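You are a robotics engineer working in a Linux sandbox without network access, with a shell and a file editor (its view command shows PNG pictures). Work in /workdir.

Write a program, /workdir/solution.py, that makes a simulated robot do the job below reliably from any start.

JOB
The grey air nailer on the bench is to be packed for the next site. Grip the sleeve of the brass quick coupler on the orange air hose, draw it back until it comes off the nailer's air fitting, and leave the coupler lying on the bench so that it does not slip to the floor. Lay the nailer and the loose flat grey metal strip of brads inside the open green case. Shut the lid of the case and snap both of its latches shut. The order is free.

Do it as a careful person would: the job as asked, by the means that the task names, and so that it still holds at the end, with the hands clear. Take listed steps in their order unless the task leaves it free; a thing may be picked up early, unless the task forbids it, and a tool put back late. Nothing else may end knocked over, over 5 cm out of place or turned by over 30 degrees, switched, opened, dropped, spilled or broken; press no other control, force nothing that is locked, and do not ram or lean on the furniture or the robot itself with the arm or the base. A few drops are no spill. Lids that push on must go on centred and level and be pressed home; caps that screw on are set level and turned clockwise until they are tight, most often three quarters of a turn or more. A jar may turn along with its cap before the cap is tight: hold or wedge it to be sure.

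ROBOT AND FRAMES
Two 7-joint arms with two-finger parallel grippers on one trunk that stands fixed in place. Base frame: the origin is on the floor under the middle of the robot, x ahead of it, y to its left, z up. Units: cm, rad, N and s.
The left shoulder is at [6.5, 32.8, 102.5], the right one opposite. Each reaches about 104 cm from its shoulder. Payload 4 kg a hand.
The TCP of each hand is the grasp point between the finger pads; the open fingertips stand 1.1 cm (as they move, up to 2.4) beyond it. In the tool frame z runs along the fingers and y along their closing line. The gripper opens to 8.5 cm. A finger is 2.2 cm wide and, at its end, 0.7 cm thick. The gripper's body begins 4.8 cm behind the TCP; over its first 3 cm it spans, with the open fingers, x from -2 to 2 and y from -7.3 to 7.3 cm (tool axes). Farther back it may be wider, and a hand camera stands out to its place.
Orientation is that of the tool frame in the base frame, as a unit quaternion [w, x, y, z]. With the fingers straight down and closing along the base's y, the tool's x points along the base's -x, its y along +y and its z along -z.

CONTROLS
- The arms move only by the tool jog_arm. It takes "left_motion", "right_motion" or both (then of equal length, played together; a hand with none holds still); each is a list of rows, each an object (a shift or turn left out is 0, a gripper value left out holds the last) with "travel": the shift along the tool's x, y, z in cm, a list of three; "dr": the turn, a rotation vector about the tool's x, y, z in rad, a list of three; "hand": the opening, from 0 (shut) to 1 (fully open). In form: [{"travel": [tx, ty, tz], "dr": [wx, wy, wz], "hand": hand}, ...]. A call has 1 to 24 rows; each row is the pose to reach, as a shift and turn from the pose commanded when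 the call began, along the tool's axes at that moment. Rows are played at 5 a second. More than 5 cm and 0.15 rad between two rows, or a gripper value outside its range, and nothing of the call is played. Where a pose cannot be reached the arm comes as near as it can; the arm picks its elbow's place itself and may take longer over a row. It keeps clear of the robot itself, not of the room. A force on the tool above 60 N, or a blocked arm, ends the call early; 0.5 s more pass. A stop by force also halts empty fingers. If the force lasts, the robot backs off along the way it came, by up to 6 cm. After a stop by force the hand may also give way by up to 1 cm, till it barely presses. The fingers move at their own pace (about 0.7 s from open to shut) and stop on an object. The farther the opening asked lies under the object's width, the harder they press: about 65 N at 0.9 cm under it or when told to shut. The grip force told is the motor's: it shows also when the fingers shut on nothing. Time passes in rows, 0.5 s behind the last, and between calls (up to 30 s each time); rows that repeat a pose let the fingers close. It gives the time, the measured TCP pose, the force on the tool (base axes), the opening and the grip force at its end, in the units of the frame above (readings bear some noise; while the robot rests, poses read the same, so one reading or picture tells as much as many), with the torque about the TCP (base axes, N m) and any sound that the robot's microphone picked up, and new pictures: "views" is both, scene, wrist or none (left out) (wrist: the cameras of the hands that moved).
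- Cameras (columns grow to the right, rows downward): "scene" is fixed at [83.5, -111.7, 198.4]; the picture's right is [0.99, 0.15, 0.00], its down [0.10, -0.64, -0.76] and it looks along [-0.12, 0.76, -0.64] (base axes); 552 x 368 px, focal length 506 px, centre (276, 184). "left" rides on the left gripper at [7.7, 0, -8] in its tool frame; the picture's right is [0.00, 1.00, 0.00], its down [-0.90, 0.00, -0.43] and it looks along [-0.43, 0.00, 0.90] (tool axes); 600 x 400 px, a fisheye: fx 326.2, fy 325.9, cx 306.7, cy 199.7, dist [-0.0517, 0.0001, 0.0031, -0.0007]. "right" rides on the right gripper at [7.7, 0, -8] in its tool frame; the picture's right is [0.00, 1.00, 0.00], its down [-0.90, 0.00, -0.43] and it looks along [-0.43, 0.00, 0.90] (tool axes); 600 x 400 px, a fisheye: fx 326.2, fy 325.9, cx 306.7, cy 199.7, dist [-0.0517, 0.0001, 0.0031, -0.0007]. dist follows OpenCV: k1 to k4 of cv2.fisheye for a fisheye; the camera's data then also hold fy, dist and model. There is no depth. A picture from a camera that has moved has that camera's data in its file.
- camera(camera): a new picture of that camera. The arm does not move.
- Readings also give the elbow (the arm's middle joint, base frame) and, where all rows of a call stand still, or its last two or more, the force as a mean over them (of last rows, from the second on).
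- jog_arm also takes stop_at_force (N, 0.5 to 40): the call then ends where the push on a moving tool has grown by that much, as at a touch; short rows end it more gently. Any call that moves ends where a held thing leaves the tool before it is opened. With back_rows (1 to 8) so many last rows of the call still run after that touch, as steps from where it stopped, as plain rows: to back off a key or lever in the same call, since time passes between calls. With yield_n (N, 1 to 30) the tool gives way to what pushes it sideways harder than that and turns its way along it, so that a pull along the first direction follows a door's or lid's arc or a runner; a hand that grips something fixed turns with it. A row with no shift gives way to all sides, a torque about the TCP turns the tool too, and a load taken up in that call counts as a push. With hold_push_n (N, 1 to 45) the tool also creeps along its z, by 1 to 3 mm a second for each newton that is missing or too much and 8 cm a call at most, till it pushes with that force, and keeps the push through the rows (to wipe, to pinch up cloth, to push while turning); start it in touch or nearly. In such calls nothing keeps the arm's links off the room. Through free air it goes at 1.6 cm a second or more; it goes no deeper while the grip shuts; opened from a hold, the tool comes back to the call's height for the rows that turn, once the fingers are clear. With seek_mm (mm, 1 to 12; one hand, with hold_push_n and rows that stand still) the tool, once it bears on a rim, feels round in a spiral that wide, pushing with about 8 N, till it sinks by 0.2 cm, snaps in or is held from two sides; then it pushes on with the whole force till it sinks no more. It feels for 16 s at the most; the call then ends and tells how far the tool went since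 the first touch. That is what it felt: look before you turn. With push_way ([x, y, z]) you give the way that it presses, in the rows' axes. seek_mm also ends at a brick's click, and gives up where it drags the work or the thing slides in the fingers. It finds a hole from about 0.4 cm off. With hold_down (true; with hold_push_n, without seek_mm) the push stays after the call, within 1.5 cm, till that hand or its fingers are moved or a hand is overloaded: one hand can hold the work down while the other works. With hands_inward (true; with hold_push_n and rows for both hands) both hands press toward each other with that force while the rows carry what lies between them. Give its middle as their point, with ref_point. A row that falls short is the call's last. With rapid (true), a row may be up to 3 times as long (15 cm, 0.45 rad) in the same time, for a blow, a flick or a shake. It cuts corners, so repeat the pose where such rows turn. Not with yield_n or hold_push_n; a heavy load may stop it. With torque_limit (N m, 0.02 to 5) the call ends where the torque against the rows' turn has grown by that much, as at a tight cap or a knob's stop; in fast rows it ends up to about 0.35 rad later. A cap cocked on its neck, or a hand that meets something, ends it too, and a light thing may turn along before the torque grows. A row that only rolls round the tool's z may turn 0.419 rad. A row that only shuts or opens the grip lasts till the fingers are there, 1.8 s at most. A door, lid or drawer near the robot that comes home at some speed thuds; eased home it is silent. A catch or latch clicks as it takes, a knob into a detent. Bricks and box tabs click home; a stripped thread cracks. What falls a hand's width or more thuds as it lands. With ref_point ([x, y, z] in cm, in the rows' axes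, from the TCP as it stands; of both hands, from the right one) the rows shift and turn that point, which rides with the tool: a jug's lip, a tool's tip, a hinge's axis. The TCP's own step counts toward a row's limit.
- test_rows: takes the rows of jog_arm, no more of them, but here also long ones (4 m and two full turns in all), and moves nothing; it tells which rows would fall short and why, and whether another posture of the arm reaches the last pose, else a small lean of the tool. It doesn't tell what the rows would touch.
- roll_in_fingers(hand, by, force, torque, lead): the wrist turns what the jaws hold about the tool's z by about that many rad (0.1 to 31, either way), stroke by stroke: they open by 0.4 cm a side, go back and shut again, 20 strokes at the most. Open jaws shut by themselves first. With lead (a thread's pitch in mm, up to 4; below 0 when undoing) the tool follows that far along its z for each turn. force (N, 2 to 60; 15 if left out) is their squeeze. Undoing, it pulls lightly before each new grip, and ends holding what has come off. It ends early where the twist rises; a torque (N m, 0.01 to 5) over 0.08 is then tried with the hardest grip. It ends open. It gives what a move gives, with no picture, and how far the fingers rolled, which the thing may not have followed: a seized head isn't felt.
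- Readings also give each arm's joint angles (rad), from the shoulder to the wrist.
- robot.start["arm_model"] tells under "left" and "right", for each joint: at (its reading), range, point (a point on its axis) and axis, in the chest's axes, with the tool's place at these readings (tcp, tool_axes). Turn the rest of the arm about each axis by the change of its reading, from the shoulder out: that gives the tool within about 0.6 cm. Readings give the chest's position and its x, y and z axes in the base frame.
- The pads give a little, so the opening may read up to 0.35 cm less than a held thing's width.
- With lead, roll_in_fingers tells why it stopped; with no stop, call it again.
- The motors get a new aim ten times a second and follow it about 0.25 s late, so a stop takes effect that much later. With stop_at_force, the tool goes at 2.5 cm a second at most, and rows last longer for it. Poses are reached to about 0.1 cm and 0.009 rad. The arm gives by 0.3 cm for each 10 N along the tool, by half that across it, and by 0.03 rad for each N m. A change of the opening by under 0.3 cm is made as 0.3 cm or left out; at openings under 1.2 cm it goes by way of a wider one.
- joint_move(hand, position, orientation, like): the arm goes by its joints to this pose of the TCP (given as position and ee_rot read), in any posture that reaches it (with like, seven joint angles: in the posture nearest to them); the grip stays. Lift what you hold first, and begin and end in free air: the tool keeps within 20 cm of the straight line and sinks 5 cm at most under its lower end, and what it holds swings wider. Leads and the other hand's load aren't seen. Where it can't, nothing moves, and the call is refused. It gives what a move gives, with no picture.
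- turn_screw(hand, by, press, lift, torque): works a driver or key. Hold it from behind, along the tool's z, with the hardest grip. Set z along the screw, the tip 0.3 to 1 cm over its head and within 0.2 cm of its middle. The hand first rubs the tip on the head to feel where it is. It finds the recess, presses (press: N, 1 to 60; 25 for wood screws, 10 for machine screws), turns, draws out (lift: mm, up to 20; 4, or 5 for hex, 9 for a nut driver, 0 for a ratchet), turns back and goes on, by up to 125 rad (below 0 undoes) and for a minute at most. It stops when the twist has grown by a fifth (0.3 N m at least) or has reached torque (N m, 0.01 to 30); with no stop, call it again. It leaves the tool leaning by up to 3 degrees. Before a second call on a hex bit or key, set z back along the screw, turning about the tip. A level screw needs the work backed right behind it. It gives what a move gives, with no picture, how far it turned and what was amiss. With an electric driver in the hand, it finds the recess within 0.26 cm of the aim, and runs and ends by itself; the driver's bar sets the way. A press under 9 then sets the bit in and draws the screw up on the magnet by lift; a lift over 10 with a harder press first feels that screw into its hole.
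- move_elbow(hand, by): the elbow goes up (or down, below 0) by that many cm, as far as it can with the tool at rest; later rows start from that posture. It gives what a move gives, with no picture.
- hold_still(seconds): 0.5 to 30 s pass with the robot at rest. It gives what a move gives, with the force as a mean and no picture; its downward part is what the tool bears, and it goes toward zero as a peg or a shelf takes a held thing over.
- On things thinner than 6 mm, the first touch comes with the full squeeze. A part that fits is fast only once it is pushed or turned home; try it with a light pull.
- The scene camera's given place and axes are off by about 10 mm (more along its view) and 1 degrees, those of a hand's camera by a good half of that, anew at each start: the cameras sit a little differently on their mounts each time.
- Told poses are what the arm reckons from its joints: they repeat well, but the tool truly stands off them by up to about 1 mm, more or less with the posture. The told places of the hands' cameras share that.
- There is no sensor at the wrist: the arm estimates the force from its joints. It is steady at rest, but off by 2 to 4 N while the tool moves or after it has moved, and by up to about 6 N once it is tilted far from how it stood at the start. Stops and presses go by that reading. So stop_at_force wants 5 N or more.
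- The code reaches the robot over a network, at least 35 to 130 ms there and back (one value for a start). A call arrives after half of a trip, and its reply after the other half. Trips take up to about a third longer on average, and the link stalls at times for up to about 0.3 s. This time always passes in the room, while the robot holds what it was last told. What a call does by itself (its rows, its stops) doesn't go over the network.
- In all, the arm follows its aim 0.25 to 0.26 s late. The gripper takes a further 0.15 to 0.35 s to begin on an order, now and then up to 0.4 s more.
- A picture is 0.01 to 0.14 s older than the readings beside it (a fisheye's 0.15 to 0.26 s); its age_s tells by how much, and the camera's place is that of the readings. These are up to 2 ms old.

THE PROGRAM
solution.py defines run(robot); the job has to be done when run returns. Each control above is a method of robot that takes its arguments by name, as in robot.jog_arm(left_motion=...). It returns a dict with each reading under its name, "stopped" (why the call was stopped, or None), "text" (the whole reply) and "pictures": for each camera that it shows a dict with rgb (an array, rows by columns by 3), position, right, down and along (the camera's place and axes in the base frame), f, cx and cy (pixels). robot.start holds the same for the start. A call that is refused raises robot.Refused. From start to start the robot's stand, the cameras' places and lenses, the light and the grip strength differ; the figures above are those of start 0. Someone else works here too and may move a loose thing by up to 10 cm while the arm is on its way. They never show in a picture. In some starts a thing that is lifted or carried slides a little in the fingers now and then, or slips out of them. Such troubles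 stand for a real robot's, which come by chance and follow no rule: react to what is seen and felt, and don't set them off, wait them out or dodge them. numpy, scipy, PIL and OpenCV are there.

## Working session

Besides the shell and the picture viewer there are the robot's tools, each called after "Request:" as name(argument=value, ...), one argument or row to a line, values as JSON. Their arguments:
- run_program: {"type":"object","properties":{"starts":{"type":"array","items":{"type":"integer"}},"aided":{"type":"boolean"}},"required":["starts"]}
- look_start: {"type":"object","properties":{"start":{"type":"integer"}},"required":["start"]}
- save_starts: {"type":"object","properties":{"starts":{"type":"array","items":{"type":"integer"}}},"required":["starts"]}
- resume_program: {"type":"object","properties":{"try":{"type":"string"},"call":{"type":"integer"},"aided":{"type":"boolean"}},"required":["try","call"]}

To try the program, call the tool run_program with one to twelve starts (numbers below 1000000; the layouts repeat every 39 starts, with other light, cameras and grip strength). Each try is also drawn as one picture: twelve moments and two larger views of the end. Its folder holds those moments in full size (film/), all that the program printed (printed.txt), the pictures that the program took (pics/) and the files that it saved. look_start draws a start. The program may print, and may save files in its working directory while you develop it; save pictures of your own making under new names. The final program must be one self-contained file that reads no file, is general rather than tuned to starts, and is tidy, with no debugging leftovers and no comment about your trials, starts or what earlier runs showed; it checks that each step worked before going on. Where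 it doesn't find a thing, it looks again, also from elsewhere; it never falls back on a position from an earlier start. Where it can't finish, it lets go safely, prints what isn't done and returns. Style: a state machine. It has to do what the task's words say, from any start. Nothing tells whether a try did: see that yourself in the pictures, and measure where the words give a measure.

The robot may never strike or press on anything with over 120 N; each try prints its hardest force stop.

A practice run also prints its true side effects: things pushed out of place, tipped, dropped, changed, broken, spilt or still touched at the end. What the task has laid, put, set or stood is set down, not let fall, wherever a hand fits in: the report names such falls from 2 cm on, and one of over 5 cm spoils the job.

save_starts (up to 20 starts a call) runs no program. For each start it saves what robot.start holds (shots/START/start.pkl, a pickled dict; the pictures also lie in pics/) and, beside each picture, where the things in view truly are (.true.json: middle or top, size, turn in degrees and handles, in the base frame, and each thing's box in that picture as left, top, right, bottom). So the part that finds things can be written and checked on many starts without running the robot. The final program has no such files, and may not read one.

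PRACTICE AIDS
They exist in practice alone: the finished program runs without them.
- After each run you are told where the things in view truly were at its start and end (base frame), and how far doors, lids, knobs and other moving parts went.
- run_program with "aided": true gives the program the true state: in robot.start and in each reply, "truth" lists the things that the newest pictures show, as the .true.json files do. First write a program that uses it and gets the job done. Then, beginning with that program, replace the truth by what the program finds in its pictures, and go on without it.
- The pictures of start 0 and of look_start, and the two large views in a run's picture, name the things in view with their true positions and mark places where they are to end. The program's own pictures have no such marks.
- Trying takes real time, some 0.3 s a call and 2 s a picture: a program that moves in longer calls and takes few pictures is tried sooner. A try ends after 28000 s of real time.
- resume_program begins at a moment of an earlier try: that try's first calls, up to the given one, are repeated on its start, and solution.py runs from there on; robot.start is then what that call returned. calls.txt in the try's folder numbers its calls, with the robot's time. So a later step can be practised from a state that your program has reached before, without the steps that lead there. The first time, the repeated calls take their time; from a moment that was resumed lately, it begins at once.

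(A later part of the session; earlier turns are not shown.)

```bash
cd /workdir && sed -n 665,815p solution.py; sed -n 940,1221p solution.py
```

```text
    """The state machine. Each state is a method that returns the next one."""

    VISITS = 12

    def __init__(self, robot):
        self.link = Link(robot)
        self.left, self.right = Arm(self.link, 'left'), Arm(self.link, 'right')
        self.planner = Planner((self.left, self.right))
        self.mounts = {'scene': Pose(), 'left': Pose(), 'right': Pose()}
        self.nailer = self.strip = self.sleeve = self.edge = None
        self.nailer_first_seen = self.berth = self.held = None
        self.to_do = ['strip', 'uncoupling', 'nailer', 'lid', *LATCH_PIVOTS, 'coupler on the bench']

    def run(self):
        retry = {self.stow_strip: self.slide_strip,
                 **dict.fromkeys((self.fetch_nailer, self.uncouple, self.stow_nailer), self.grip_nailer),
                 **dict.fromkeys((self.raise_latch, self.snap_latch), self.shut_lid)}
        state, visits = self.survey, {}
        while state:
            visits[state] = visits.get(state, 0) + 1
            if visits[state] > self.VISITS:
                break
            try:
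                state = state()
            except (Setback, ValueError) as setback:
                print(f'{state.__name__}: {setback}')
                self.let_go()
                state = retry.get(state, state)
        self.let_go()
        self.withdraw()
        print(f'not done: {", ".join(self.to_do)}' if self.to_do else 'the nailer is packed')

    def done(self, part):
        if part in self.to_do:
            self.to_do.remove(part)

    # ---- where things are

    @property
    def case(self):
        return self.planner.case

    @property
    def bench(self):
        return self.case.p[2]

    def in_case(self, shape, pose):
        corners = self.case.local(pose.at(shape.corners))
        return (np.all(np.abs(corners - CASE_MIDDLE)[:, :2] < (CASE_SIDES[1], -CASE_MIDDLE[1]))
                and corners[:, 2].max() < CASE_RIM - 0.5)

    def view(self, camera):
        self.link.call('hold_still', seconds=0.5)
        picture = self.link.call('camera', camera=camera)['pictures'][camera]
        if camera != 'scene':
            arm = getattr(self, camera)
            return View(picture, self.mounts[camera], arm.pose, arm.opening)
        view = View(picture, self.mounts[camera])
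        for body in self.left.bodies() + self.right.bodies():
            view.cover(body, 2)
        return view

    def look(self, spot, distance, rolls=(0, 45, -45, 90, -90), lean=0, arm=None):
        """Points a hand at a spot, the right one if no arm is given, and gives its camera's view."""
        arm = arm or self.right
        away = heading(spot - arm.shoulder)
        options = []
        for more, roll in itertools.product((0, 12, 24, 36), rolls):
            pose = Pose(spot, away @ leaning(-lean - more) @ turn(UP, roll)).back(distance)
            options.append((more / 6, [pose], None))
        self.planner.begin(arm, options)
        if arm.opening < WIDEST - 0.5:
            arm.grip(WIDEST)
        return self.view(arm.name)

    @staticmethod
    def track(views, shape, guess, need):
        """The thing's pose at or near the guess, or None."""
        pose, score = best_fit(views, shape, [guess], ON_BENCH)
        if score < need + 0.15:
            pose, score = max((pose, score), seek(views, shape, guess.p, 14), key=lambda found: found[1])
        return pose if score >= need else None

    def search(self, shape, height, last, need):
        """Looks for a thing where it was last, then where the scene camera sees it, then around the case."""
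        spots = [self.case.at((x, y, height)) for x in (-35, 0, -58, 35) for y in (-18, 2) if x or y < 0]
        spots = [None] + spots if last is None else [last.p, None] + spots
        for spot in spots:
            if spot is None:
                spot = seek([self.view('scene')], shape, np.array([50, -15, self.bench + height]), 50)[0].p
            try:
                view = self.look(spot, 20)
            except Setback:
                continue
            if self.nailer and shape is not NAILER:
                view.without(NAILER, self.nailer)
            spot = np.array([*spot[:2], self.bench + height])
            pose, score = seek([view], shape, spot, 24)
            if score >= need:
                return pose
        raise Setback('it is nowhere to be seen')

    def fit_case(self, views, shape):
        """The case's pose at or near its last one, and how well the shape fits there."""
        case, score = best_fit(views, shape, [self.case], ON_BENCH)
        if score < 0.6:
            headings = np.degrees(np.arctan2(self.case.x[1], self.case.x[0])) + np.arange(-24, 25, 8)
            found, better = seek(views, shape, self.case.p, 14, headings=headings)
            if better > score + 0.1:
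                return found, better
        return case, score

    def find_case(self, *views):
        """Follows the case in these views and the scene camera's."""
        case, score = self.fit_case([*views, self.view('scene')], OPEN_CASE if self.planner.lid_open else SHUT_CASE)
        check(score > 0.45, 'the case does not look as it should')
        self.planner.case = case

    # ---- resting and letting go

    def park(self, arm):
        aside = np.array([18, 10 * np.sign(arm.shoulder[1]), 22])
        rest = Pose(arm.shoulder + aside, heading(aside) @ leaning(-25))
        if norm(arm.pose.p - rest.p) > 3:
            self.planner.begin(arm, [(0, [rest @ Pose(R=turn(UP, roll))], None) for roll in (0, 60, -60)])

    def let_go(self):
        """Sets down what the hands hold, and draws them back from the things."""
        for arm in (self.left, self.right) if self.case else ():
            try:
                if arm.load:
                    arm.load = None
                    if arm.opening > 1 and arm.reading('gripper_force') > 4:
                        arm.shift((self.bench - arm.pose.p[2]) * UP, touch=7)
                        arm.grip(min(arm.opening + 2, WIDEST))
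                for back, up in ((4, 0), (0, 4), (0, 4), (4, 4)):
                    if self.planner.clearance(arm, [arm.joints], self.planner.lid_open)[0, 12:].min() < 3:
                        arm.move(arm.reaching(arm.pose + up * UP, back), touch=25)
            except Setback as setback:
                print(f'letting go: {setback}')

    def withdraw(self):
        for arm in (self.left, self.right):
            try:
                if self.case:
                    self.park(arm)
            except Setback as setback:
                print(f'withdrawing: {setback}')

    # ---- states

        right.shift(2 * UP, stride=1)
        right.shift(8 * UP)
        return self.slide_strip

    def stow_strip(self):
        """Takes the strip by its overhanging end and lays it on the floor of the case."""
        right = self.right
        self.find_case()
        strip, depth, skew = self.strip_by_edge()
        outside = FINGER_HALF_WIDTH + 0.5 + 3.5 * np.sin(np.radians(skew))
        grip = Pose((-depth - outside, 0, 1.5), leaning(0))
        # It is raised well behind the edge, so that it stays on the bench should it slip.
        bulk = (strip + 2 * UP).at([*STRIP.corners, *grip.at(finger_points(STRIP_WIDTH))])
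        inside = strip + max([2] + [k for k in range(8) if self.room(bulk + k * self.edge.x) > 2]) * self.edge.x
        near = np.sign(self.case.local(right.shoulder)[0])
        options = []
        for penalty, x in ((0, -9 * near), (5, 5.5 * near), (10, 9.5 * near)):
            berth = Pose((x, -15.5, CASE_FLOOR + 0.9), turn(UP, 90))
            way = [strip, strip + 1.5 * UP, inside + 2 * UP, inside + CARRY_HEIGHT * UP,
                   self.case @ berth + (CARRY_HEIGHT - berth.p[2]) * UP, self.case @ berth]
            path = [right.reaching(pose @ grip) for pose in [strip + 10 * UP] + way[:-1]] + [way[-1] @ grip]
            options.append((penalty, path, (berth, path)))
        berth, (_, start, *lift, over, _) = self.planner.begin(right, options)
        right.move(start.back(5), opening=5.2)
        seen, score = best_fit([self.for_strip(self.view('right'))], STRIP, [strip], ON_BENCH)
        check(score > 0.4 and norm(seen.p - strip.p) < 0.8, 'the strip has moved')
        check(not right.move(start, touch=8), 'the fingers met something beside the strip')
        right.take('strip', STRIP_WIDTH, 0.32)
        right.move(*lift, stride=1.5)
        self.strip = None
        right.move(over, stride=3)
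        self.find_case(self.view('right'))
        goal = self.case @ berth @ grip
        right.move(right.reaching(goal + 9 * UP), right.reaching(goal + 3 * UP), stride=2)
        check(right.lower(goal), 'the strip did not come down on the floor of the case')
        right.grip(STRIP_WIDTH + 1)
        right.move(right.reaching(right.pose + 12 * UP))
        self.strip = self.track([self.view('right')], STRIP, self.case @ berth + -0.9 * UP, 0.45)
        check(self.strip and self.in_case(STRIP, self.strip), 'the strip does not lie in the case')
        self.done('strip')
        return self.grip_nailer

    def nailer_way(self, nailer, berth, grip):
        """The hand's poses that turn the nailer low beside the case, raise it, and take it over its berth."""
        def posed(middle, R):
            return Pose(middle - R @ NAILER_MIDDLE, R)
        start, goal = self.case.inverse() @ nailer, berth.at(NAILER_MIDDLE)
        middle, low, high = start.at(NAILER_MIDDLE), NAILER_AXIS_HEIGHT + 2.5, NAILER_AXIS_HEIGHT + CARRY_HEIGHT
        if abs(middle[0]) < 28:
            pivot = np.array([middle[0], goal[1] - 4, high])
            way = [start + max(high - middle[2], 1) * UP]
        else:
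            pivot = np.array([35 * np.sign(middle[0]), -10, low])
            way = [start + max(low - middle[2], 0) * UP]
        way += [posed(pivot, pose.R) for pose in [start] + Pose(R=start.R).steps_to(Pose(R=berth.R))]
        way.append(posed(np.array([np.clip(pivot[0], -32, 32), goal[1], high]), berth.R))
        way.append(posed(np.array([*goal[:2], high]), berth.R))
        return [self.right.reaching(self.case @ pose @ grip) for pose in way]

    def grip_nailer(self):
        """Takes the nailer by its handle, in a posture from which the arm also reaches a berth in the case."""
        right = self.right
        if self.nailer is None:
            self.nailer = self.search(NAILER, NAILER_AXIS_HEIGHT, right.pose, 0.55)
        if self.in_case(NAILER, self.nailer) and 'uncoupling' not in self.to_do:
            self.done('nailer')
            return self.shut_lid
        if right.stretch(self.nailer @ ON_HANDLE) < 0.5:
            return self.fetch_nailer
        near = np.sign(self.case.local(right.shoulder)[0])
        options = []
        for angle in (0, 90, 180, 270):
            R = turn(UP, angle)
            play = np.array([CASE_SIDES[1] - 3, -CASE_MIDDLE[1] - 2.2, 0]) - np.abs(R @ NAILER_HALF_SIZE)
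            middle = CASE_MIDDLE + (near * play[0], -play[1], CASE_FLOOR + NAILER_AXIS_HEIGHT)
            berth = Pose(middle - R @ NAILER_MIDDLE, R)
            strip = (self.case @ berth).local(self.strip.at(STRIP.solids[0].beads))
            grip, way = self.nailer @ ON_HANDLE, self.nailer_way(self.nailer, berth, ON_HANDLE)
            path = [right.reaching(grip, 13), grip, *way, self.case @ berth @ ON_HANDLE]
            options.append((6 * (NAILER.distance(strip).min() < 0.3), path, berth))
        self.berth = self.planner.begin(right, options)
        right.grip(HANDLE_CAGE)
        expected, self.nailer = self.nailer, self.track([self.view('right')], NAILER, self.nailer, 0.5)
        check(self.nailer, 'the nailer is gone')
        if norm(self.nailer.p - expected.p) > 3 or norm(self.nailer.twist_to(expected)) > 0.2:
            return self.grip_nailer
        expected, self.nailer = self.nailer, None
        right.move(right.reaching(expected @ ON_HANDLE, 7), right.reaching(expected @ ON_HANDLE, 4.5), touch=10)
        check(not right.move(expected @ ON_HANDLE, touch=10), 'the fingers met something beside the handle')
        nailer, score = best_fit([self.view('right')], NAILER, [expected], ON_BENCH)
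        check(score > 0.3 and norm(nailer.p - expected.p) < 1, 'the nailer has moved')
        right.take('handle', HANDLE_WIDTH)
        self.held = right.pose.inverse() @ expected
        if 'uncoupling' not in self.to_do:
            return self.stow_nailer
        strayed = (expected.p - self.nailer_first_seen) @ expected.x
        if strayed > 2:
            # Away from the edge that the hose hangs over, the coupler will stay on the bench.
            right.shift(-strayed * expected.x + 0.3 * UP, stride=1)
            right.shift(-0.3 * UP)
        return self.uncouple

    def fetch_nailer(self):
        """Slides the nailer with the left hand to where the right arm is long enough for it."""
        left, right = self.left, self.right
        nailer, self.nailer = self.nailer, None
        nearer = (4 - right.stretch(nailer @ ON_HANDLE)) * level(right.shoulder - nailer.p)
        grips = [nailer @ ON_HANDLE @ Pose(R=turn(UP, roll)) for roll in (0, 180)]
        self.park(right)
        grip = self.planner.begin(left, [(0, [pose.back(13), pose, pose + nearer], pose) for pose in grips])
        left.move(grip.back(7), opening=HANDLE_CAGE)
        check(not left.move(grip, touch=10), 'the fingers met something beside the handle')
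        left.take('handle', HANDLE_WIDTH)
        left.move(grip + nearer + 0.3 * UP, stride=1)
        left.grip(HANDLE_CAGE)
        left.move(left.pose.back(13))
        self.park(left)
        self.nailer = nailer + nearer
        return self.grip_nailer

    def uncouple(self):
        """While the right hand holds the nailer down, the left one draws the sleeve back and lays it on the bench."""
        left, right, hold = self.left, self.right, self.right.pose
        sleeve = hold @ self.held @ SLEEVE_ON_NAILER
        grips = [sleeve @ Pose((0.3, 0, 0), leaning(lean)).back(0.9) for lean in (25, 15)]
        grip = self.planner.begin(left, [(k, [pose.back(12), pose, pose + 7 * sleeve.x], pose)
                                         for k, pose in enumerate(grips)])
        if self.sleeve and self.view('left').area('brass', sleeve + -sleeve.x, 2) < 2:
            self.done('uncoupling')
            self.park(left)
            return self.stow_nailer
        left.move(grip.back(5), opening=5)
        check(not left.move(grip, touch=10), 'the fingers met something beside the sleeve')
        left.take('sleeve', SLEEVE_WIDTH)
        right.bear_down(32)
        self.sleeve, slack = sleeve + 4 * sleeve.x + -1.5 * UP, left.force @ sleeve.x
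        for pull in (2.5, 1, 1, 1, 1):
            left.shift(pull * sleeve.x, stride=0.5)
            free = self.link.heard('pop') or abs(left.force @ sleeve.x - slack) < 5
            if free:
                break
        right.bear_down(2)
        right.move(hold)
        left.move(grip + 4 * free * sleeve.x)
        check(free, 'the coupler does not come off')
        left.lower(left.pose + -1.2 * UP)
        left.grip(4.5)
        left.move(left.pose.back(12))
        view = self.view('left')
        check(view.area('brass', sleeve + -sleeve.x, 2) < 2, 'the coupler is still on the nailer')
        self.done('uncoupling')
        check(view.area('brass', self.sleeve, 7) > 4, 'the coupler does not lie where it was put')
        self.park(left)
        return self.stow_nailer

    def follow_load(self, view):
        """Makes sure that the nailer still sits square in the hand, and notes where it is if it has slid."""
        scene, hand = self.view('scene'), self.right.pose
        self.right.check_load()
        expected = hand @ self.held
        rough = fit([scene], [NAILER], [expected], BETWEEN_FINGERS)
        nailer, score = best_fit([scene, view], NAILER, rough, BETWEEN_FINGERS)
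        check(score > 0.25 and nailer.z @ hand.z < -0.98, 'the nailer hangs askew in the fingers')
        if norm(nailer.at(NAILER.corners) - expected.at(NAILER.corners), axis=1).max() > 1.5:
            self.held = hand.inverse() @ nailer

    def stow_nailer(self):
        """Carries the nailer round the lid and sets it down in the case."""
        right = self.right
        self.find_case()
        lift, *turning, raised, _ = self.nailer_way(right.pose @ self.held, self.berth, self.held.inverse())
        right.move(lift, stride=1.5)
        right.move(*turning, raised, stride=3)
        view = self.view('right')
        self.follow_load(view)
        self.find_case(view)
        goal = self.case @ self.berth @ self.held.inverse()
        over = goal + CARRY_HEIGHT * UP
        right.move(right.reaching(over + (right.pose.p - over.p) @ self.case.x * self.case.x), right.reaching(over),
                   stride=3)
        if right.move(right.reaching(goal + 4 * UP), touch=8) or not right.lower(goal, 1.6):
            return self.stow_nailer
        right.grip(5)
        right.move(right.reaching(right.pose + 6 * UP), right.reaching(right.pose, 14))
        self.nailer = self.track([self.view('right')], NAILER, self.case @ self.berth, 0.45)
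        check(self.nailer and self.in_case(NAILER, self.nailer), 'the nailer does not lie in the case')
        self.done('nailer')
        return self.shut_lid

    def shut_lid(self):
        """Leads the lid down with its tab between the open fingers, so that it cannot fall."""
        right = self.right
        above = self.look(self.case.at(CASE_MIDDLE + 5 * UP), 26, (0, 45, -45), 25)
        views = [above, self.view('scene')]
        opened, shut = (self.fit_case(views, shape)[1] for shape in (OPEN_CASE, SHUT_CASE))
        self.planner.lid_open = shut < opened + 0.13
        self.find_case(above)
        if not self.planner.lid_open:
            self.done('lid')
            return self.next_latch
        side = -np.sign(self.case.local(right.shoulder)[0])
        arc = [at_tab(angle, side) for angle in (*range(int(LID_OPEN), 9, -5), 6, 0)]
        way = [arc[0].back(9) + 4.5 * UP, arc[0].back(4) + 2 * UP, *arc]
        self.planner.begin(right, [(0, [self.case @ pose for pose in way], way)], moves_lid=True)
        self.find_case(above, self.view('right'))
        _, entry, *arc = (self.case @ pose for pose in way)
        right.move(entry, opening=TAB_CAGE)
        check(not right.move(arc[0], touch=7), 'the fingers met the lid')
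        right.move(*arc[1:7], stride=1.3)
        right.move(*arc[7:-1], stride=2.5)
        right.move(arc[-1], stride=0.15)
        right.move(arc[-1].back(9))
        right.shift(8 * UP)
        self.link.sounds.clear()
        self.planner.lid_open = agreement([self.view('scene')], OPEN_CASE, self.case) > 0.7
        return self.shut_lid

    def next_latch(self):
        """Ticks off a latch that has clicked, and turns to the one that is still open."""
        if self.link.heard('click'):
            self.done(self.to_do[0])
            self.link.sounds.clear()
        return self.raise_latch if self.to_do[0] in LATCH_PIVOTS else self.check_coupler

    def raise_latch(self):
        """Swings the latch up against its keeper with the shut fingers."""
        right, pivot = self.right, LATCH_PIVOTS[self.to_do[0]]
        side = -np.sign(self.case.local(right.shoulder)[0])

        def sweep(skew):
            arc = [under_latch(pivot, elevation, skew) for elevation in range(-10, 71, 10)]
            before = under_latch(pivot, -10, skew, 10)
            return [self.case @ pose for pose in (before + 12 * UP, before, *arc, arc[-1].back(8))]
        skew = self.planner.begin(right, [(skew / 10, sweep(side * skew), side * skew) for skew in (0, 15, 30)])
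        self.find_case(self.view('right'))
        hover, before, *arc, away = sweep(skew)
        right.grip(0)
        right.move(hover, before)
        right.move(*arc, touch=12)
        right.move(away, away + 7 * UP)
        return self.next_latch if self.link.heard('click') else self.snap_latch

    def snap_latch(self):
        """Pins the case down with one finger, and squeezes the raised latch home with the other."""
        right, latch = self.right, self.to_do[0]
        side = np.sign(self.case.local(right.shoulder)[0])
        pinches = [(lean / 4, over_latch(LATCH_PIVOTS[latch], side * lean, camera_side))
                   for lean in (0, 15, 28, 36, 44) for camera_side in (1, -1)]
        pinch = self.planner.begin(right, [(penalty, [self.case @ pose.back(8) + 4 * UP, self.case @ pose], pose)
                                           for penalty, pose in pinches])
        right.grip(LATCH_PINCH)
        self.find_case(self.view('right'))
        pinch = self.case @ pinch
        right.move(pinch + 3.5 * UP)
        rest = right.force
        check(right.lower(pinch), 'the finger did not come down on the lid')
        for opening, press in zip(np.arange(LATCH_PINCH - 0.4, 1.8, -0.4), range(14, 60, 3)):
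            for _ in range(3):
                missing = min(press, 40) - (right.force - rest) @ UP
                if missing > 3 and not self.link.heard('click'):
                    right.shift(-min(missing / 18, 0.7) * UP)
            if self.link.heard('click'):
                break
            # The hand follows the closing fingers, so that the one on the lid keeps its place.
            push = (rest - right.force) @ self.case.y
            right.shift(0.2 * (push < 4) * self.case.y, opening=opening)
        right.shift(3 * UP, stride=1, opening=right.opening + 0.5)
        right.move(pinch.back(8) + 4 * UP)
        check(self.link.heard('click'), f'the {latch} did not click')
        return self.next_latch

    def check_coupler(self):
        """Looks whether the coupler has stayed on the bench."""
        self.park(self.right)
        for distance in (16, 30):
            if self.look(self.sleeve.p, distance, arm=self.left).area('brass', self.sleeve, 0.7 * distance) > 4:
                self.done('coupler on the bench')
                break


def run(robot):
    Job(robot).run()
```

```bash
cd /workdir && for s in 496622 605765 508752; do echo "== $s"; awk '{printf "%s:%s:%s ", $1,$2,substr($4,1,4)}' runs/039_start$s/calls.txt; echo; done; for s in 496622 605765 508752 581505; do echo == $s; ls runs/039_start$s/pics | grep png | tr '\n' ' '; echo; done
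```

```text
== 496622
1:1.1:hold 2:1.2:came 3:6.3:join 4:12.2:join 5:15.3:join 6:18.2:join 7:19.3:hold 8:19.4:came 9:25.9:join 10:27.0:hold 11:27.1:came 12:31.1:join 13:32.2:hold 14:32.4:came 15:36.8:join 16:38.0:hold 17:38.2:came 18:46.1:join 19:47.2:hold 20:47.3:came 21:53.7:join 22:54.8:hold 23:54.9:came 24:57.5:join 25:59.5:jog_ 26:60.5:jog_ 27:62.8:jog_ 28:65.7:jog_ 29:66.5:jog_ 30:67.3:jog_ 31:68.8:jog_ 32:71.0:jog_ 33:75.1:jog_ 34:75.9:jog_ 35:76.8:jog_ 36:77.8:jog_ 37:80.0:join 38:82.1:jog_ 39:83.2:hold 40:83.3:came 41:86.0:join 42:87.6:jog_ 43:88.7:hold 44:88.8:came 45:90.9:jog_ 46:92.6:jog_ 47:93.4:jog_ 48:100.3:jog_ 49:103.2:jog_ 50:104.2:jog_ 51:105.3:jog_ 52:107.3:join 53:108.9:jog_ 54:110.0:hold 55:110.2:came 56:112.3:join 57:113.8:jog_ 58:115.0:hold 59:115.1:came 60:117.2:jog_ 61:118.8:jog_ 62:119.6:jog_ 63:121.7:jog_ 64:122.7:jog_ 65:123.8:jog_ 66:125.7:join 67:127.6:jog_ 68:128.7:hold 69:129.0:came 70:130.2:hold 71:130.3:came 72:134.8:join 73:135.8:jog_ 74:136.9:hold 75:137.1:came 76:139.8:jog_ 77:141.2:jog_ 78:144.8:jog_ 79:149.0:jog_ 80:150.2:hold 81:150.4:came 82:151.6:hold 83:151.7:came 84:153.2:jog_ 85:155.6:jog_ 86:157.1:jog_ 87:158.3:jog_ 88:159.4:hold 89:159.5:came 90:162.6:join 91:168.9:join 92:170.3:jog_ 93:171.4:hold 94:171.6:came 95:175.6:jog_ 96:178.1:jog_ 97:179.2:hold 98:179.3:came 99:181.0:jog_ 100:189.3:join 101:192.3:join 102:193.4:jog_ 103:196.1:jog_ 104:197.7:jog_ 105:200.3:jog_ 106:202.9:jog_ 107:205.5:jog_ 108:206.3:jog_ 109:208.0:jog_ 110:209.8:jog_ 111:211.4:jog_ 112:212.8:jog_ 113:213.9:hold 114:214.1:came 115:216.4:join 116:219.4:join 117:220.5:hold 118:220.7:came 119:222.0:jog_ 120:226.6:jog_ 121:227.8:jog_ 122:228.9:hold 123:229.0:came 124:230.1:hold 125:230.3:came 126:231.5:hold 127:231.7:came 128:234.6:jog_ 129:238.9:jog_ 130:240.9:jog_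 131:242.2:jog_ 132:243.3:hold 133:243.4:came 134:245.5:jog_ 135:247.1:jog_ 136:248.3:hold 137:248.5:came 138:249.6:hold 139:249.7:came 140:250.9:hold 141:251.1:came 142:252.1:jog_ 143:255.7:jog_ 144:258.5:jog_ 145:260.7:jog_ 146:262.3:jog_ 147:263.4:hold 148:263.6:came 149:266.0:join 150:267.7:jog_ 151:268.9:hold 152:269.0:came 153:270.2:hold 154:270.3:came 155:271.6:hold 156:271.7:came 157:274.7:join 158:278.5:join 159:279.6:hold 160:279.8:came 161:280.9:hold 162:281.0:came 163:282.3:jog_ 164:284.9:jog_ 165:288.0:jog_ 166:291.6:jog_ 167:296.0:jog_ 168:297.2:jog_ 169:298.2:jog_ 170:299.4:hold 171:299.5:came 172:301.3:join 173:303.5:join 174:305.7:join 175:307.3:jog_ 176:308.4:hold 177:308.6:came 178:309.7:hold 179:309.8:came 180:311.1:hold 181:311.3:came 182:315.6:join 183:319.2:join 184:320.4:hold 185:320.5:came 186:321.6:hold 187:321.8:came 188:323.8:jog_ 189:325.4:jog_ 190:330.9:jog_ 191:332.6:jog_ 192:334.6:join 193:337.6:join 194:339.2:jog_ 195:340.4:hold 196:340.5:came 197:341.6:hold 198:341.8:came 199:343.0:jog_ 200:345.7:jog_ 201:346.6:jog_ 202:347.4:jog_ 203:348.8:jog_ 204:349.7:jog_ 205:351.1:jog_ 206:352.6:jog_ 207:353.6:jog_ 208:354.9:jog_ 209:356.1:jog_ 210:358.3:join 211:360.3:join 212:363.6:join 213:364.7:hold 214:364.9:came 215:366.0:hold 216:366.1:came 217:367.8:jog_ 218:369.2:jog_ 219:374.7:jog_ 220:376.5:jog_ 221:379.5:join 222:381.5:join 223:383.4:jog_ 224:384.5:hold 225:384.7:came 226:385.9:hold 227:386.0:came 228:387.3:jog_ 229:389.9:jog_ 230:390.7:jog_ 231:391.6:jog_ 232:392.4:jog_ 233:393.7:jog_ 234:394.5:jog_ 235:395.9:jog_ 236:396.7:jog_ 237:399.2:jog_ 238:400.7:jog_ 239:401.5:jog_ 240:402.7:jog_ 241:404.1:jog_ 242:409.2:join 243:411.2:join 244:413.2:join 245:414.9:jog_ 246:416.0:hold 247:416.1:came 248:418.6:join 249:421.2:join 
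== 605765
1:1.1:hold 2:1.1:came 3:10.3:join 4:11.4:hold 5:11.5:came 6:19.6:join 7:20.7:hold 8:20.8:came 9:23.5:join 10:24.6:hold 11:24.6:came 12:27.4:join 13:28.4:hold 14:28.5:came 15:31.0:join 16:33.6:join 17:34.7:hold 18:34.8:came 19:36.9:join 20:40.9:join 21:42.0:hold 22:42.0:came 23:44.8:join 24:45.8:hold 25:45.9:came 26:50.0:join 27:55.6:join 28:56.7:hold 29:56.8:came 30:63.1:join 31:64.2:hold 32:64.3:came 33:68.1:join 34:69.2:hold 35:69.2:came 36:73.6:join 37:74.7:hold 38:74.8:came 39:82.6:join 40:83.6:hold 41:83.7:came 42:90.4:join 43:91.4:hold 44:91.5:came 45:94.1:join 46:96.3:jog_ 47:97.2:jog_ 48:99.4:jog_ 49:102.3:jog_ 50:103.0:jog_ 51:103.8:jog_ 52:105.0:jog_ 53:107.1:jog_ 54:110.8:jog_ 55:111.5:jog_ 56:112.5:jog_ 57:113.4:jog_ 58:115.2:join 59:117.2:jog_ 60:118.2:hold 61:118.3:came 62:119.4:join 63:120.9:jog_ 64:122.0:hold 65:122.0:came 66:124.1:jog_ 67:125.6:jog_ 68:126.4:jog_ 69:133.3:jog_ 70:136.1:jog_ 71:137.1:jog_ 72:138.0:jog_ 73:141.3:join 74:142.9:jog_ 75:143.9:hold 76:144.0:came 77:147.3:join 78:148.8:jog_ 79:149.8:hold 80:149.9:came 81:151.9:jog_ 82:153.4:jog_ 83:154.2:jog_ 84:156.3:jog_ 85:157.2:jog_ 86:158.2:jog_ 87:161.7:join 88:163.4:jog_ 89:164.5:hold 90:164.6:came 91:165.6:hold 92:165.7:came 93:168.2:join 94:169.6:jog_ 95:170.7:hold 96:170.8:came 97:173.3:jog_ 98:175.6:jog_ 99:179.0:jog_ 100:183.7:jog_ 101:184.7:jog_ 102:185.8:hold 103:185.8:came 104:186.9:hold 105:187.0:came 106:188.4:jog_ 107:190.7:jog_ 108:192.1:jog_ 109:193.3:jog_ 110:194.3:hold 111:194.4:came 112:204.5:join 113:207.3:join 114:208.9:jog_ 115:209.9:hold 116:210.0:came 117:214.0:jog_ 118:216.4:jog_ 119:217.4:hold 120:217.5:came 121:219.3:jog_ 122:228.7:join 123:230.2:jog_ 124:232.8:jog_ 125:234.3:jog_ 126:236.9:jog_ 127:239.4:jog_ 128:242.0:jog_ 129:242.9:jog_ 130:243.8:jog_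 131:245.3:jog_ 132:246.9:jog_ 133:249.0:jog_ 134:250.1:hold 135:250.2:came 136:253.3:join 137:254.4:hold 138:254.5:came 139:255.5:jog_ 140:257.9:jog_ 141:259.0:hold 142:259.0:came 143:260.1:hold 144:260.2:came 145:261.3:hold 146:261.4:came 147:264.2:jog_ 148:267.7:jog_ 149:270.5:jog_ 150:271.9:jog_ 151:273.5:jog_ 152:274.5:hold 153:274.6:came 154:276.8:join 155:278.4:jog_ 156:279.5:hold 157:279.6:came 158:280.6:hold 159:280.7:came 160:281.9:hold 161:282.0:came 162:286.2:join 163:288.6:join 164:289.6:hold 165:289.7:came 166:290.8:hold 167:290.9:came 168:291.9:jog_ 169:294.4:jog_ 170:297.4:jog_ 171:300.6:jog_ 172:305.1:jog_ 173:306.3:jog_ 174:307.2:jog_ 175:308.3:hold 176:308.4:came 177:310.2:join 178:313.6:join 179:315.2:jog_ 180:316.2:hold 181:316.3:came 182:317.4:hold 183:317.5:came 184:318.7:hold 185:318.8:came 186:323.2:join 187:325.4:join 188:326.4:hold 189:326.5:came 190:327.6:hold 191:327.7:came 192:330.1:jog_ 193:331.4:jog_ 194:336.8:jog_ 195:338.2:jog_ 196:342.6:join 197:347.9:join 198:349.7:jog_ 199:350.7:hold 200:350.8:came 201:351.9:hold 202:352.0:came 203:353.2:jog_ 204:355.5:jog_ 205:356.2:jog_ 206:357.5:jog_ 207:358.3:jog_ 208:359.6:jog_ 209:361.6:jog_ 210:362.4:jog_ 211:363.6:jog_ 212:364.7:jog_ 213:371.0:join 214:373.6:join 215:374.6:hold 216:374.7:came 217:375.8:hold 218:375.9:came 219:377.4:jog_ 220:379.0:jog_ 221:384.3:jog_ 222:385.7:jog_ 223:389.0:join 224:393.7:join 225:395.4:jog_ 226:396.5:hold 227:396.6:came 228:397.6:hold 229:397.7:came 230:398.9:jog_ 231:401.3:jog_ 232:402.1:jog_ 233:402.9:jog_ 234:404.1:jog_ 235:404.9:jog_ 236:406.8:jog_ 237:407.6:jog_ 238:408.8:jog_ 239:409.9:jog_ 240:413.1:join 241:415.6:join 242:419.3:join 243:420.9:jog_ 244:421.9:hold 245:422.0:came 246:424.3:join 247:427.8:join 
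== 508752
1:1.1:hold 2:1.1:came 3:6.2:join 4:12.0:join 5:15.2:join 6:18.0:join 7:19.1:hold 8:19.1:came 9:25.5:join 10:26.5:hold 11:26.6:came 12:30.4:join 13:31.4:hold 14:31.5:came 15:35.7:join 16:36.8:hold 17:36.8:came 18:44.5:join 19:45.5:hold 20:45.6:came 21:51.7:join 22:52.7:hold 23:52.8:came 24:55.2:join 25:57.2:jog_ 26:58.2:jog_ 27:60.3:jog_ 28:63.1:jog_ 29:63.9:jog_ 30:64.7:jog_ 31:65.9:jog_ 32:68.1:jog_ 33:72.2:jog_ 34:72.9:jog_ 35:73.8:jog_ 36:74.8:jog_ 37:77.4:join 38:79.4:jog_ 39:80.4:hold 40:80.5:came 41:83.0:join 42:84.1:jog_ 43:85.2:hold 44:85.2:came 45:87.2:jog_ 46:88.9:jog_ 47:89.8:jog_ 48:96.9:jog_ 49:99.3:jog_ 50:100.3:jog_ 51:101.3:jog_ 52:103.1:join 53:104.6:jog_ 54:105.7:hold 55:105.7:came 56:107.6:join 57:109.1:jog_ 58:110.2:hold 59:110.2:came 60:112.2:jog_ 61:113.8:jog_ 62:114.6:jog_ 63:116.7:jog_ 64:117.6:jog_ 65:118.8:jog_ 66:120.7:join 67:122.4:jog_ 68:123.5:hold 69:123.6:came 70:124.6:hold 71:124.7:came 72:129.3:join 73:130.7:jog_ 74:131.8:hold 75:131.8:came 76:134.4:jog_ 77:136.0:jog_ 78:139.4:jog_ 79:143.6:jog_ 80:144.6:hold 81:144.7:came 82:145.7:hold 83:145.8:came 84:147.2:jog_ 85:149.4:jog_ 86:150.8:jog_ 87:151.9:jog_ 88:153.0:hold 89:153.0:came 90:160.1:join 91:162.1:join 92:163.7:jog_ 93:164.7:hold 94:164.8:came 95:168.8:jog_ 96:171.1:jog_ 97:172.2:hold 98:172.2:came 99:174.3:jog_ 100:181.1:join 101:185.5:join 102:186.6:jog_ 103:189.2:jog_ 104:191.0:jog_ 105:193.5:jog_ 106:196.1:jog_ 107:198.6:jog_ 108:199.4:jog_ 109:200.2:jog_ 110:201.7:jog_ 111:203.8:jog_ 112:204.9:jog_ 113:206.0:hold 114:206.1:came 115:207.6:join 116:211.0:join 117:212.0:hold 118:212.1:came 119:213.1:jog_ 120:217.7:jog_ 121:218.8:jog_ 122:219.8:hold 123:219.9:came 124:221.0:hold 125:221.0:came 126:222.1:hold 127:222.2:came 128:225.6:jog_ 129:229.2:jog_ 130:232.1:jog_ 131:234.2:jog_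 132:235.9:jog_ 133:237.0:hold 134:237.1:came 135:239.9:join 136:241.4:jog_ 137:242.5:hold 138:242.6:came 139:243.6:hold 140:243.7:came 141:244.9:hold 142:245.0:came 143:248.7:join 144:251.6:join 145:252.6:hold 146:252.7:came 147:253.8:hold 148:253.9:came 149:254.9:jog_ 150:257.5:jog_ 151:260.6:jog_ 152:264.0:jog_ 153:268.3:jog_ 154:269.5:jog_ 155:270.5:jog_ 156:271.5:hold 157:271.6:came 158:273.0:join 159:276.6:join 160:278.1:jog_ 161:279.2:hold 162:279.2:came 163:280.3:hold 164:280.4:came 165:281.6:hold 166:281.7:came 167:285.8:join 168:289.6:join 169:290.6:hold 170:290.7:came 171:291.7:hold 172:291.8:came 173:293.8:jog_ 174:295.1:jog_ 175:300.5:jog_ 176:301.9:jog_ 177:304.3:join 178:307.2:join 179:309.0:jog_ 180:310.1:hold 181:310.1:came 182:311.2:hold 183:311.2:came 184:312.4:jog_ 185:315.0:jog_ 186:315.7:jog_ 187:316.5:jog_ 188:317.8:jog_ 189:319.1:jog_ 190:320.4:jog_ 191:321.7:jog_ 192:322.5:jog_ 193:324.8:jog_ 194:326.0:jog_ 195:327.3:jog_ 196:331.1:join 197:332.8:join 198:333.9:hold 199:333.9:came 200:335.0:hold 201:335.0:came 202:336.8:jog_ 203:338.2:jog_ 204:343.6:jog_ 205:345.0:jog_ 206:346.9:join 207:350.6:join 208:352.4:jog_ 209:353.5:hold 210:353.5:came 211:354.6:hold 212:354.6:came 213:355.8:jog_ 214:358.4:jog_ 215:359.2:jog_ 216:360.0:jog_ 217:360.7:jog_ 218:362.0:jog_ 219:363.6:jog_ 220:364.9:jog_ 221:366.1:jog_ 222:371.2:join 223:373.1:join 224:374.7:join 225:376.4:jog_ 226:377.4:hold 227:377.5:came 228:379.3:join 229:381.2:join 
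== 496622
000_left.png 000_right.png 000_scene.png 002_scene.png 011_right.png 015_right.png 019_right.png 023_right.png 027_right.png 031_right.png 053_right.png 058_right.png 072_right.png 077_right.png 089_right.png 091_scene.png 095_right.png 103_right.png 105_scene.png 111_right.png 118_right.png 122_right.png 142_left.png 146_scene.png 151_right.png 153_scene.png 155_scene.png 161_scene.png 165_right.png 167_scene.png 169_scene.png 176_right.png 181_right.png 183_scene.png 185_scene.png 189_right.png 191_scene.png 201_scene.png 207_right.png 209_scene.png 211_scene.png 215_right.png 217_scene.png 227_right.png 229_scene.png 246_right.png 248_scene.png 257_right.png 260_scene.png 281_left.png 
== 605765
000_left.png 000_right.png 000_scene.png 002_scene.png 006_scene.png 010_right.png 013_right.png 017_right.png 022_right.png 027_right.png 030_right.png 036_right.png 040_right.png 044_right.png 048_right.png 052_right.png 056_right.png 077_right.png 081_right.png 095_right.png 100_right.png 111_right.png 114_scene.png 118_right.png 127_right.png 129_scene.png 135_right.png 141_right.png 146_right.png 163_left.png 166_scene.png 170_right.png 172_scene.png 174_scene.png 181_right.png 186_right.png 188_scene.png 190_scene.png 194_right.png 196_scene.png 206_scene.png 211_right.png 213_scene.png 215_scene.png 219_right.png 221_scene.png 231_right.png 233_scene.png 248_right.png 250_scene.png 260_right.png 262_scene.png 279_left.png 
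== 508752
000_left.png 000_right.png 000_scene.png 002_scene.png 011_right.png 015_right.png 019_right.png 023_right.png 027_right.png 031_right.png 052_right.png 057_right.png 071_right.png 076_right.png 088_right.png 090_scene.png 095_right.png 102_right.png 104_scene.png 110_right.png 116_right.png 121_right.png 140_left.png 144_scene.png 149_right.png 151_scene.png 153_scene.png 161_right.png 165_right.png 167_scene.png 169_scene.png 173_right.png 175_scene.png 185_scene.png 190_right.png 192_scene.png 194_scene.png 198_right.png 200_scene.png 210_right.png 212_scene.png 229_right.png 231_scene.png 241_right.png 243_scene.png 259_left.png 
== 581505
000_left.png 000_right.png 000_scene.png 002_scene.png 008_right.png 012_right.png 016_right.png 020_right.png 024_right.png 028_right.png 049_right.png 053_right.png 069_right.png 074_right.png 086_right.png 088_scene.png 092_right.png 101_right.png 103_scene.png 109_right.png 117_right.png 122_right.png 140_left.png 144_scene.png 148_right.png 150_scene.png 160_right.png 164_right.png 169_right.png 172_scene.png 176_right.png 178_scene.png 188_right.png 192_right.png 197_right.png 200_scene.png 204_right.png 206_scene.png 208_scene.png 215_right.png 220_right.png 222_scene.png 224_scene.png 228_right.png 230_scene.png 239_scene.png 244_right.png 246_scene.png 248_scene.png 251_right.png 253_scene.png 261_right.png 264_scene.png 276_right.png 279_scene.png 288_right.png 290_scene.png 310_left.png 
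```

```bash
cd /workdir && cat > /tmp/m.py <<'EOF'
import glob, os
from PIL import Image, ImageDraw
def tile(files, name, cols=4, size=(480,320)):
    rows=(len(files)+cols-1)//cols
    W=Image.new('RGB',(cols*size[0],rows*size[1]))
    for k,f in enumerate(files):
        im=Image.open(f).convert('RGB').resize(size,Image.LANCZOS)
        ImageDraw.Draw(im).text((4,size[1]-16),f.split('start')[-1].replace('/pics/',' '),fill='yellow')
        W.paste(im,(size[0]*(k%cols),size[1]*(k//cols)))
    W.save('/workdir/view/'+name)
d='runs/039_start496622/pics/'
tile([d+n for n in '146_scene.png 151_right.png 153_scene.png 161_scene.png 165_right.png 167_scene.png 176_right.png 181_right.png'.split()],'retry496622.png')
for run in ('038','039'):
    out=[]
    for r in sorted(glob.glob(f'runs/{run}_*')):
        fs=sorted(glob.glob(r+'/pics/*.png'))
        kinds=[f.split('_')[-1][0] for f in fs]
        s=''.join(kinds)
        i=s.index('l',3)
        j=s.index('rrss',i+2) if r[-6:]!='581505' else s.rindex('rrss')
        out.append(fs[j+1])
    tile(out,f'inside{run}.png')
EOF
python3 /tmp/m.py
```

```text
(no output)
```

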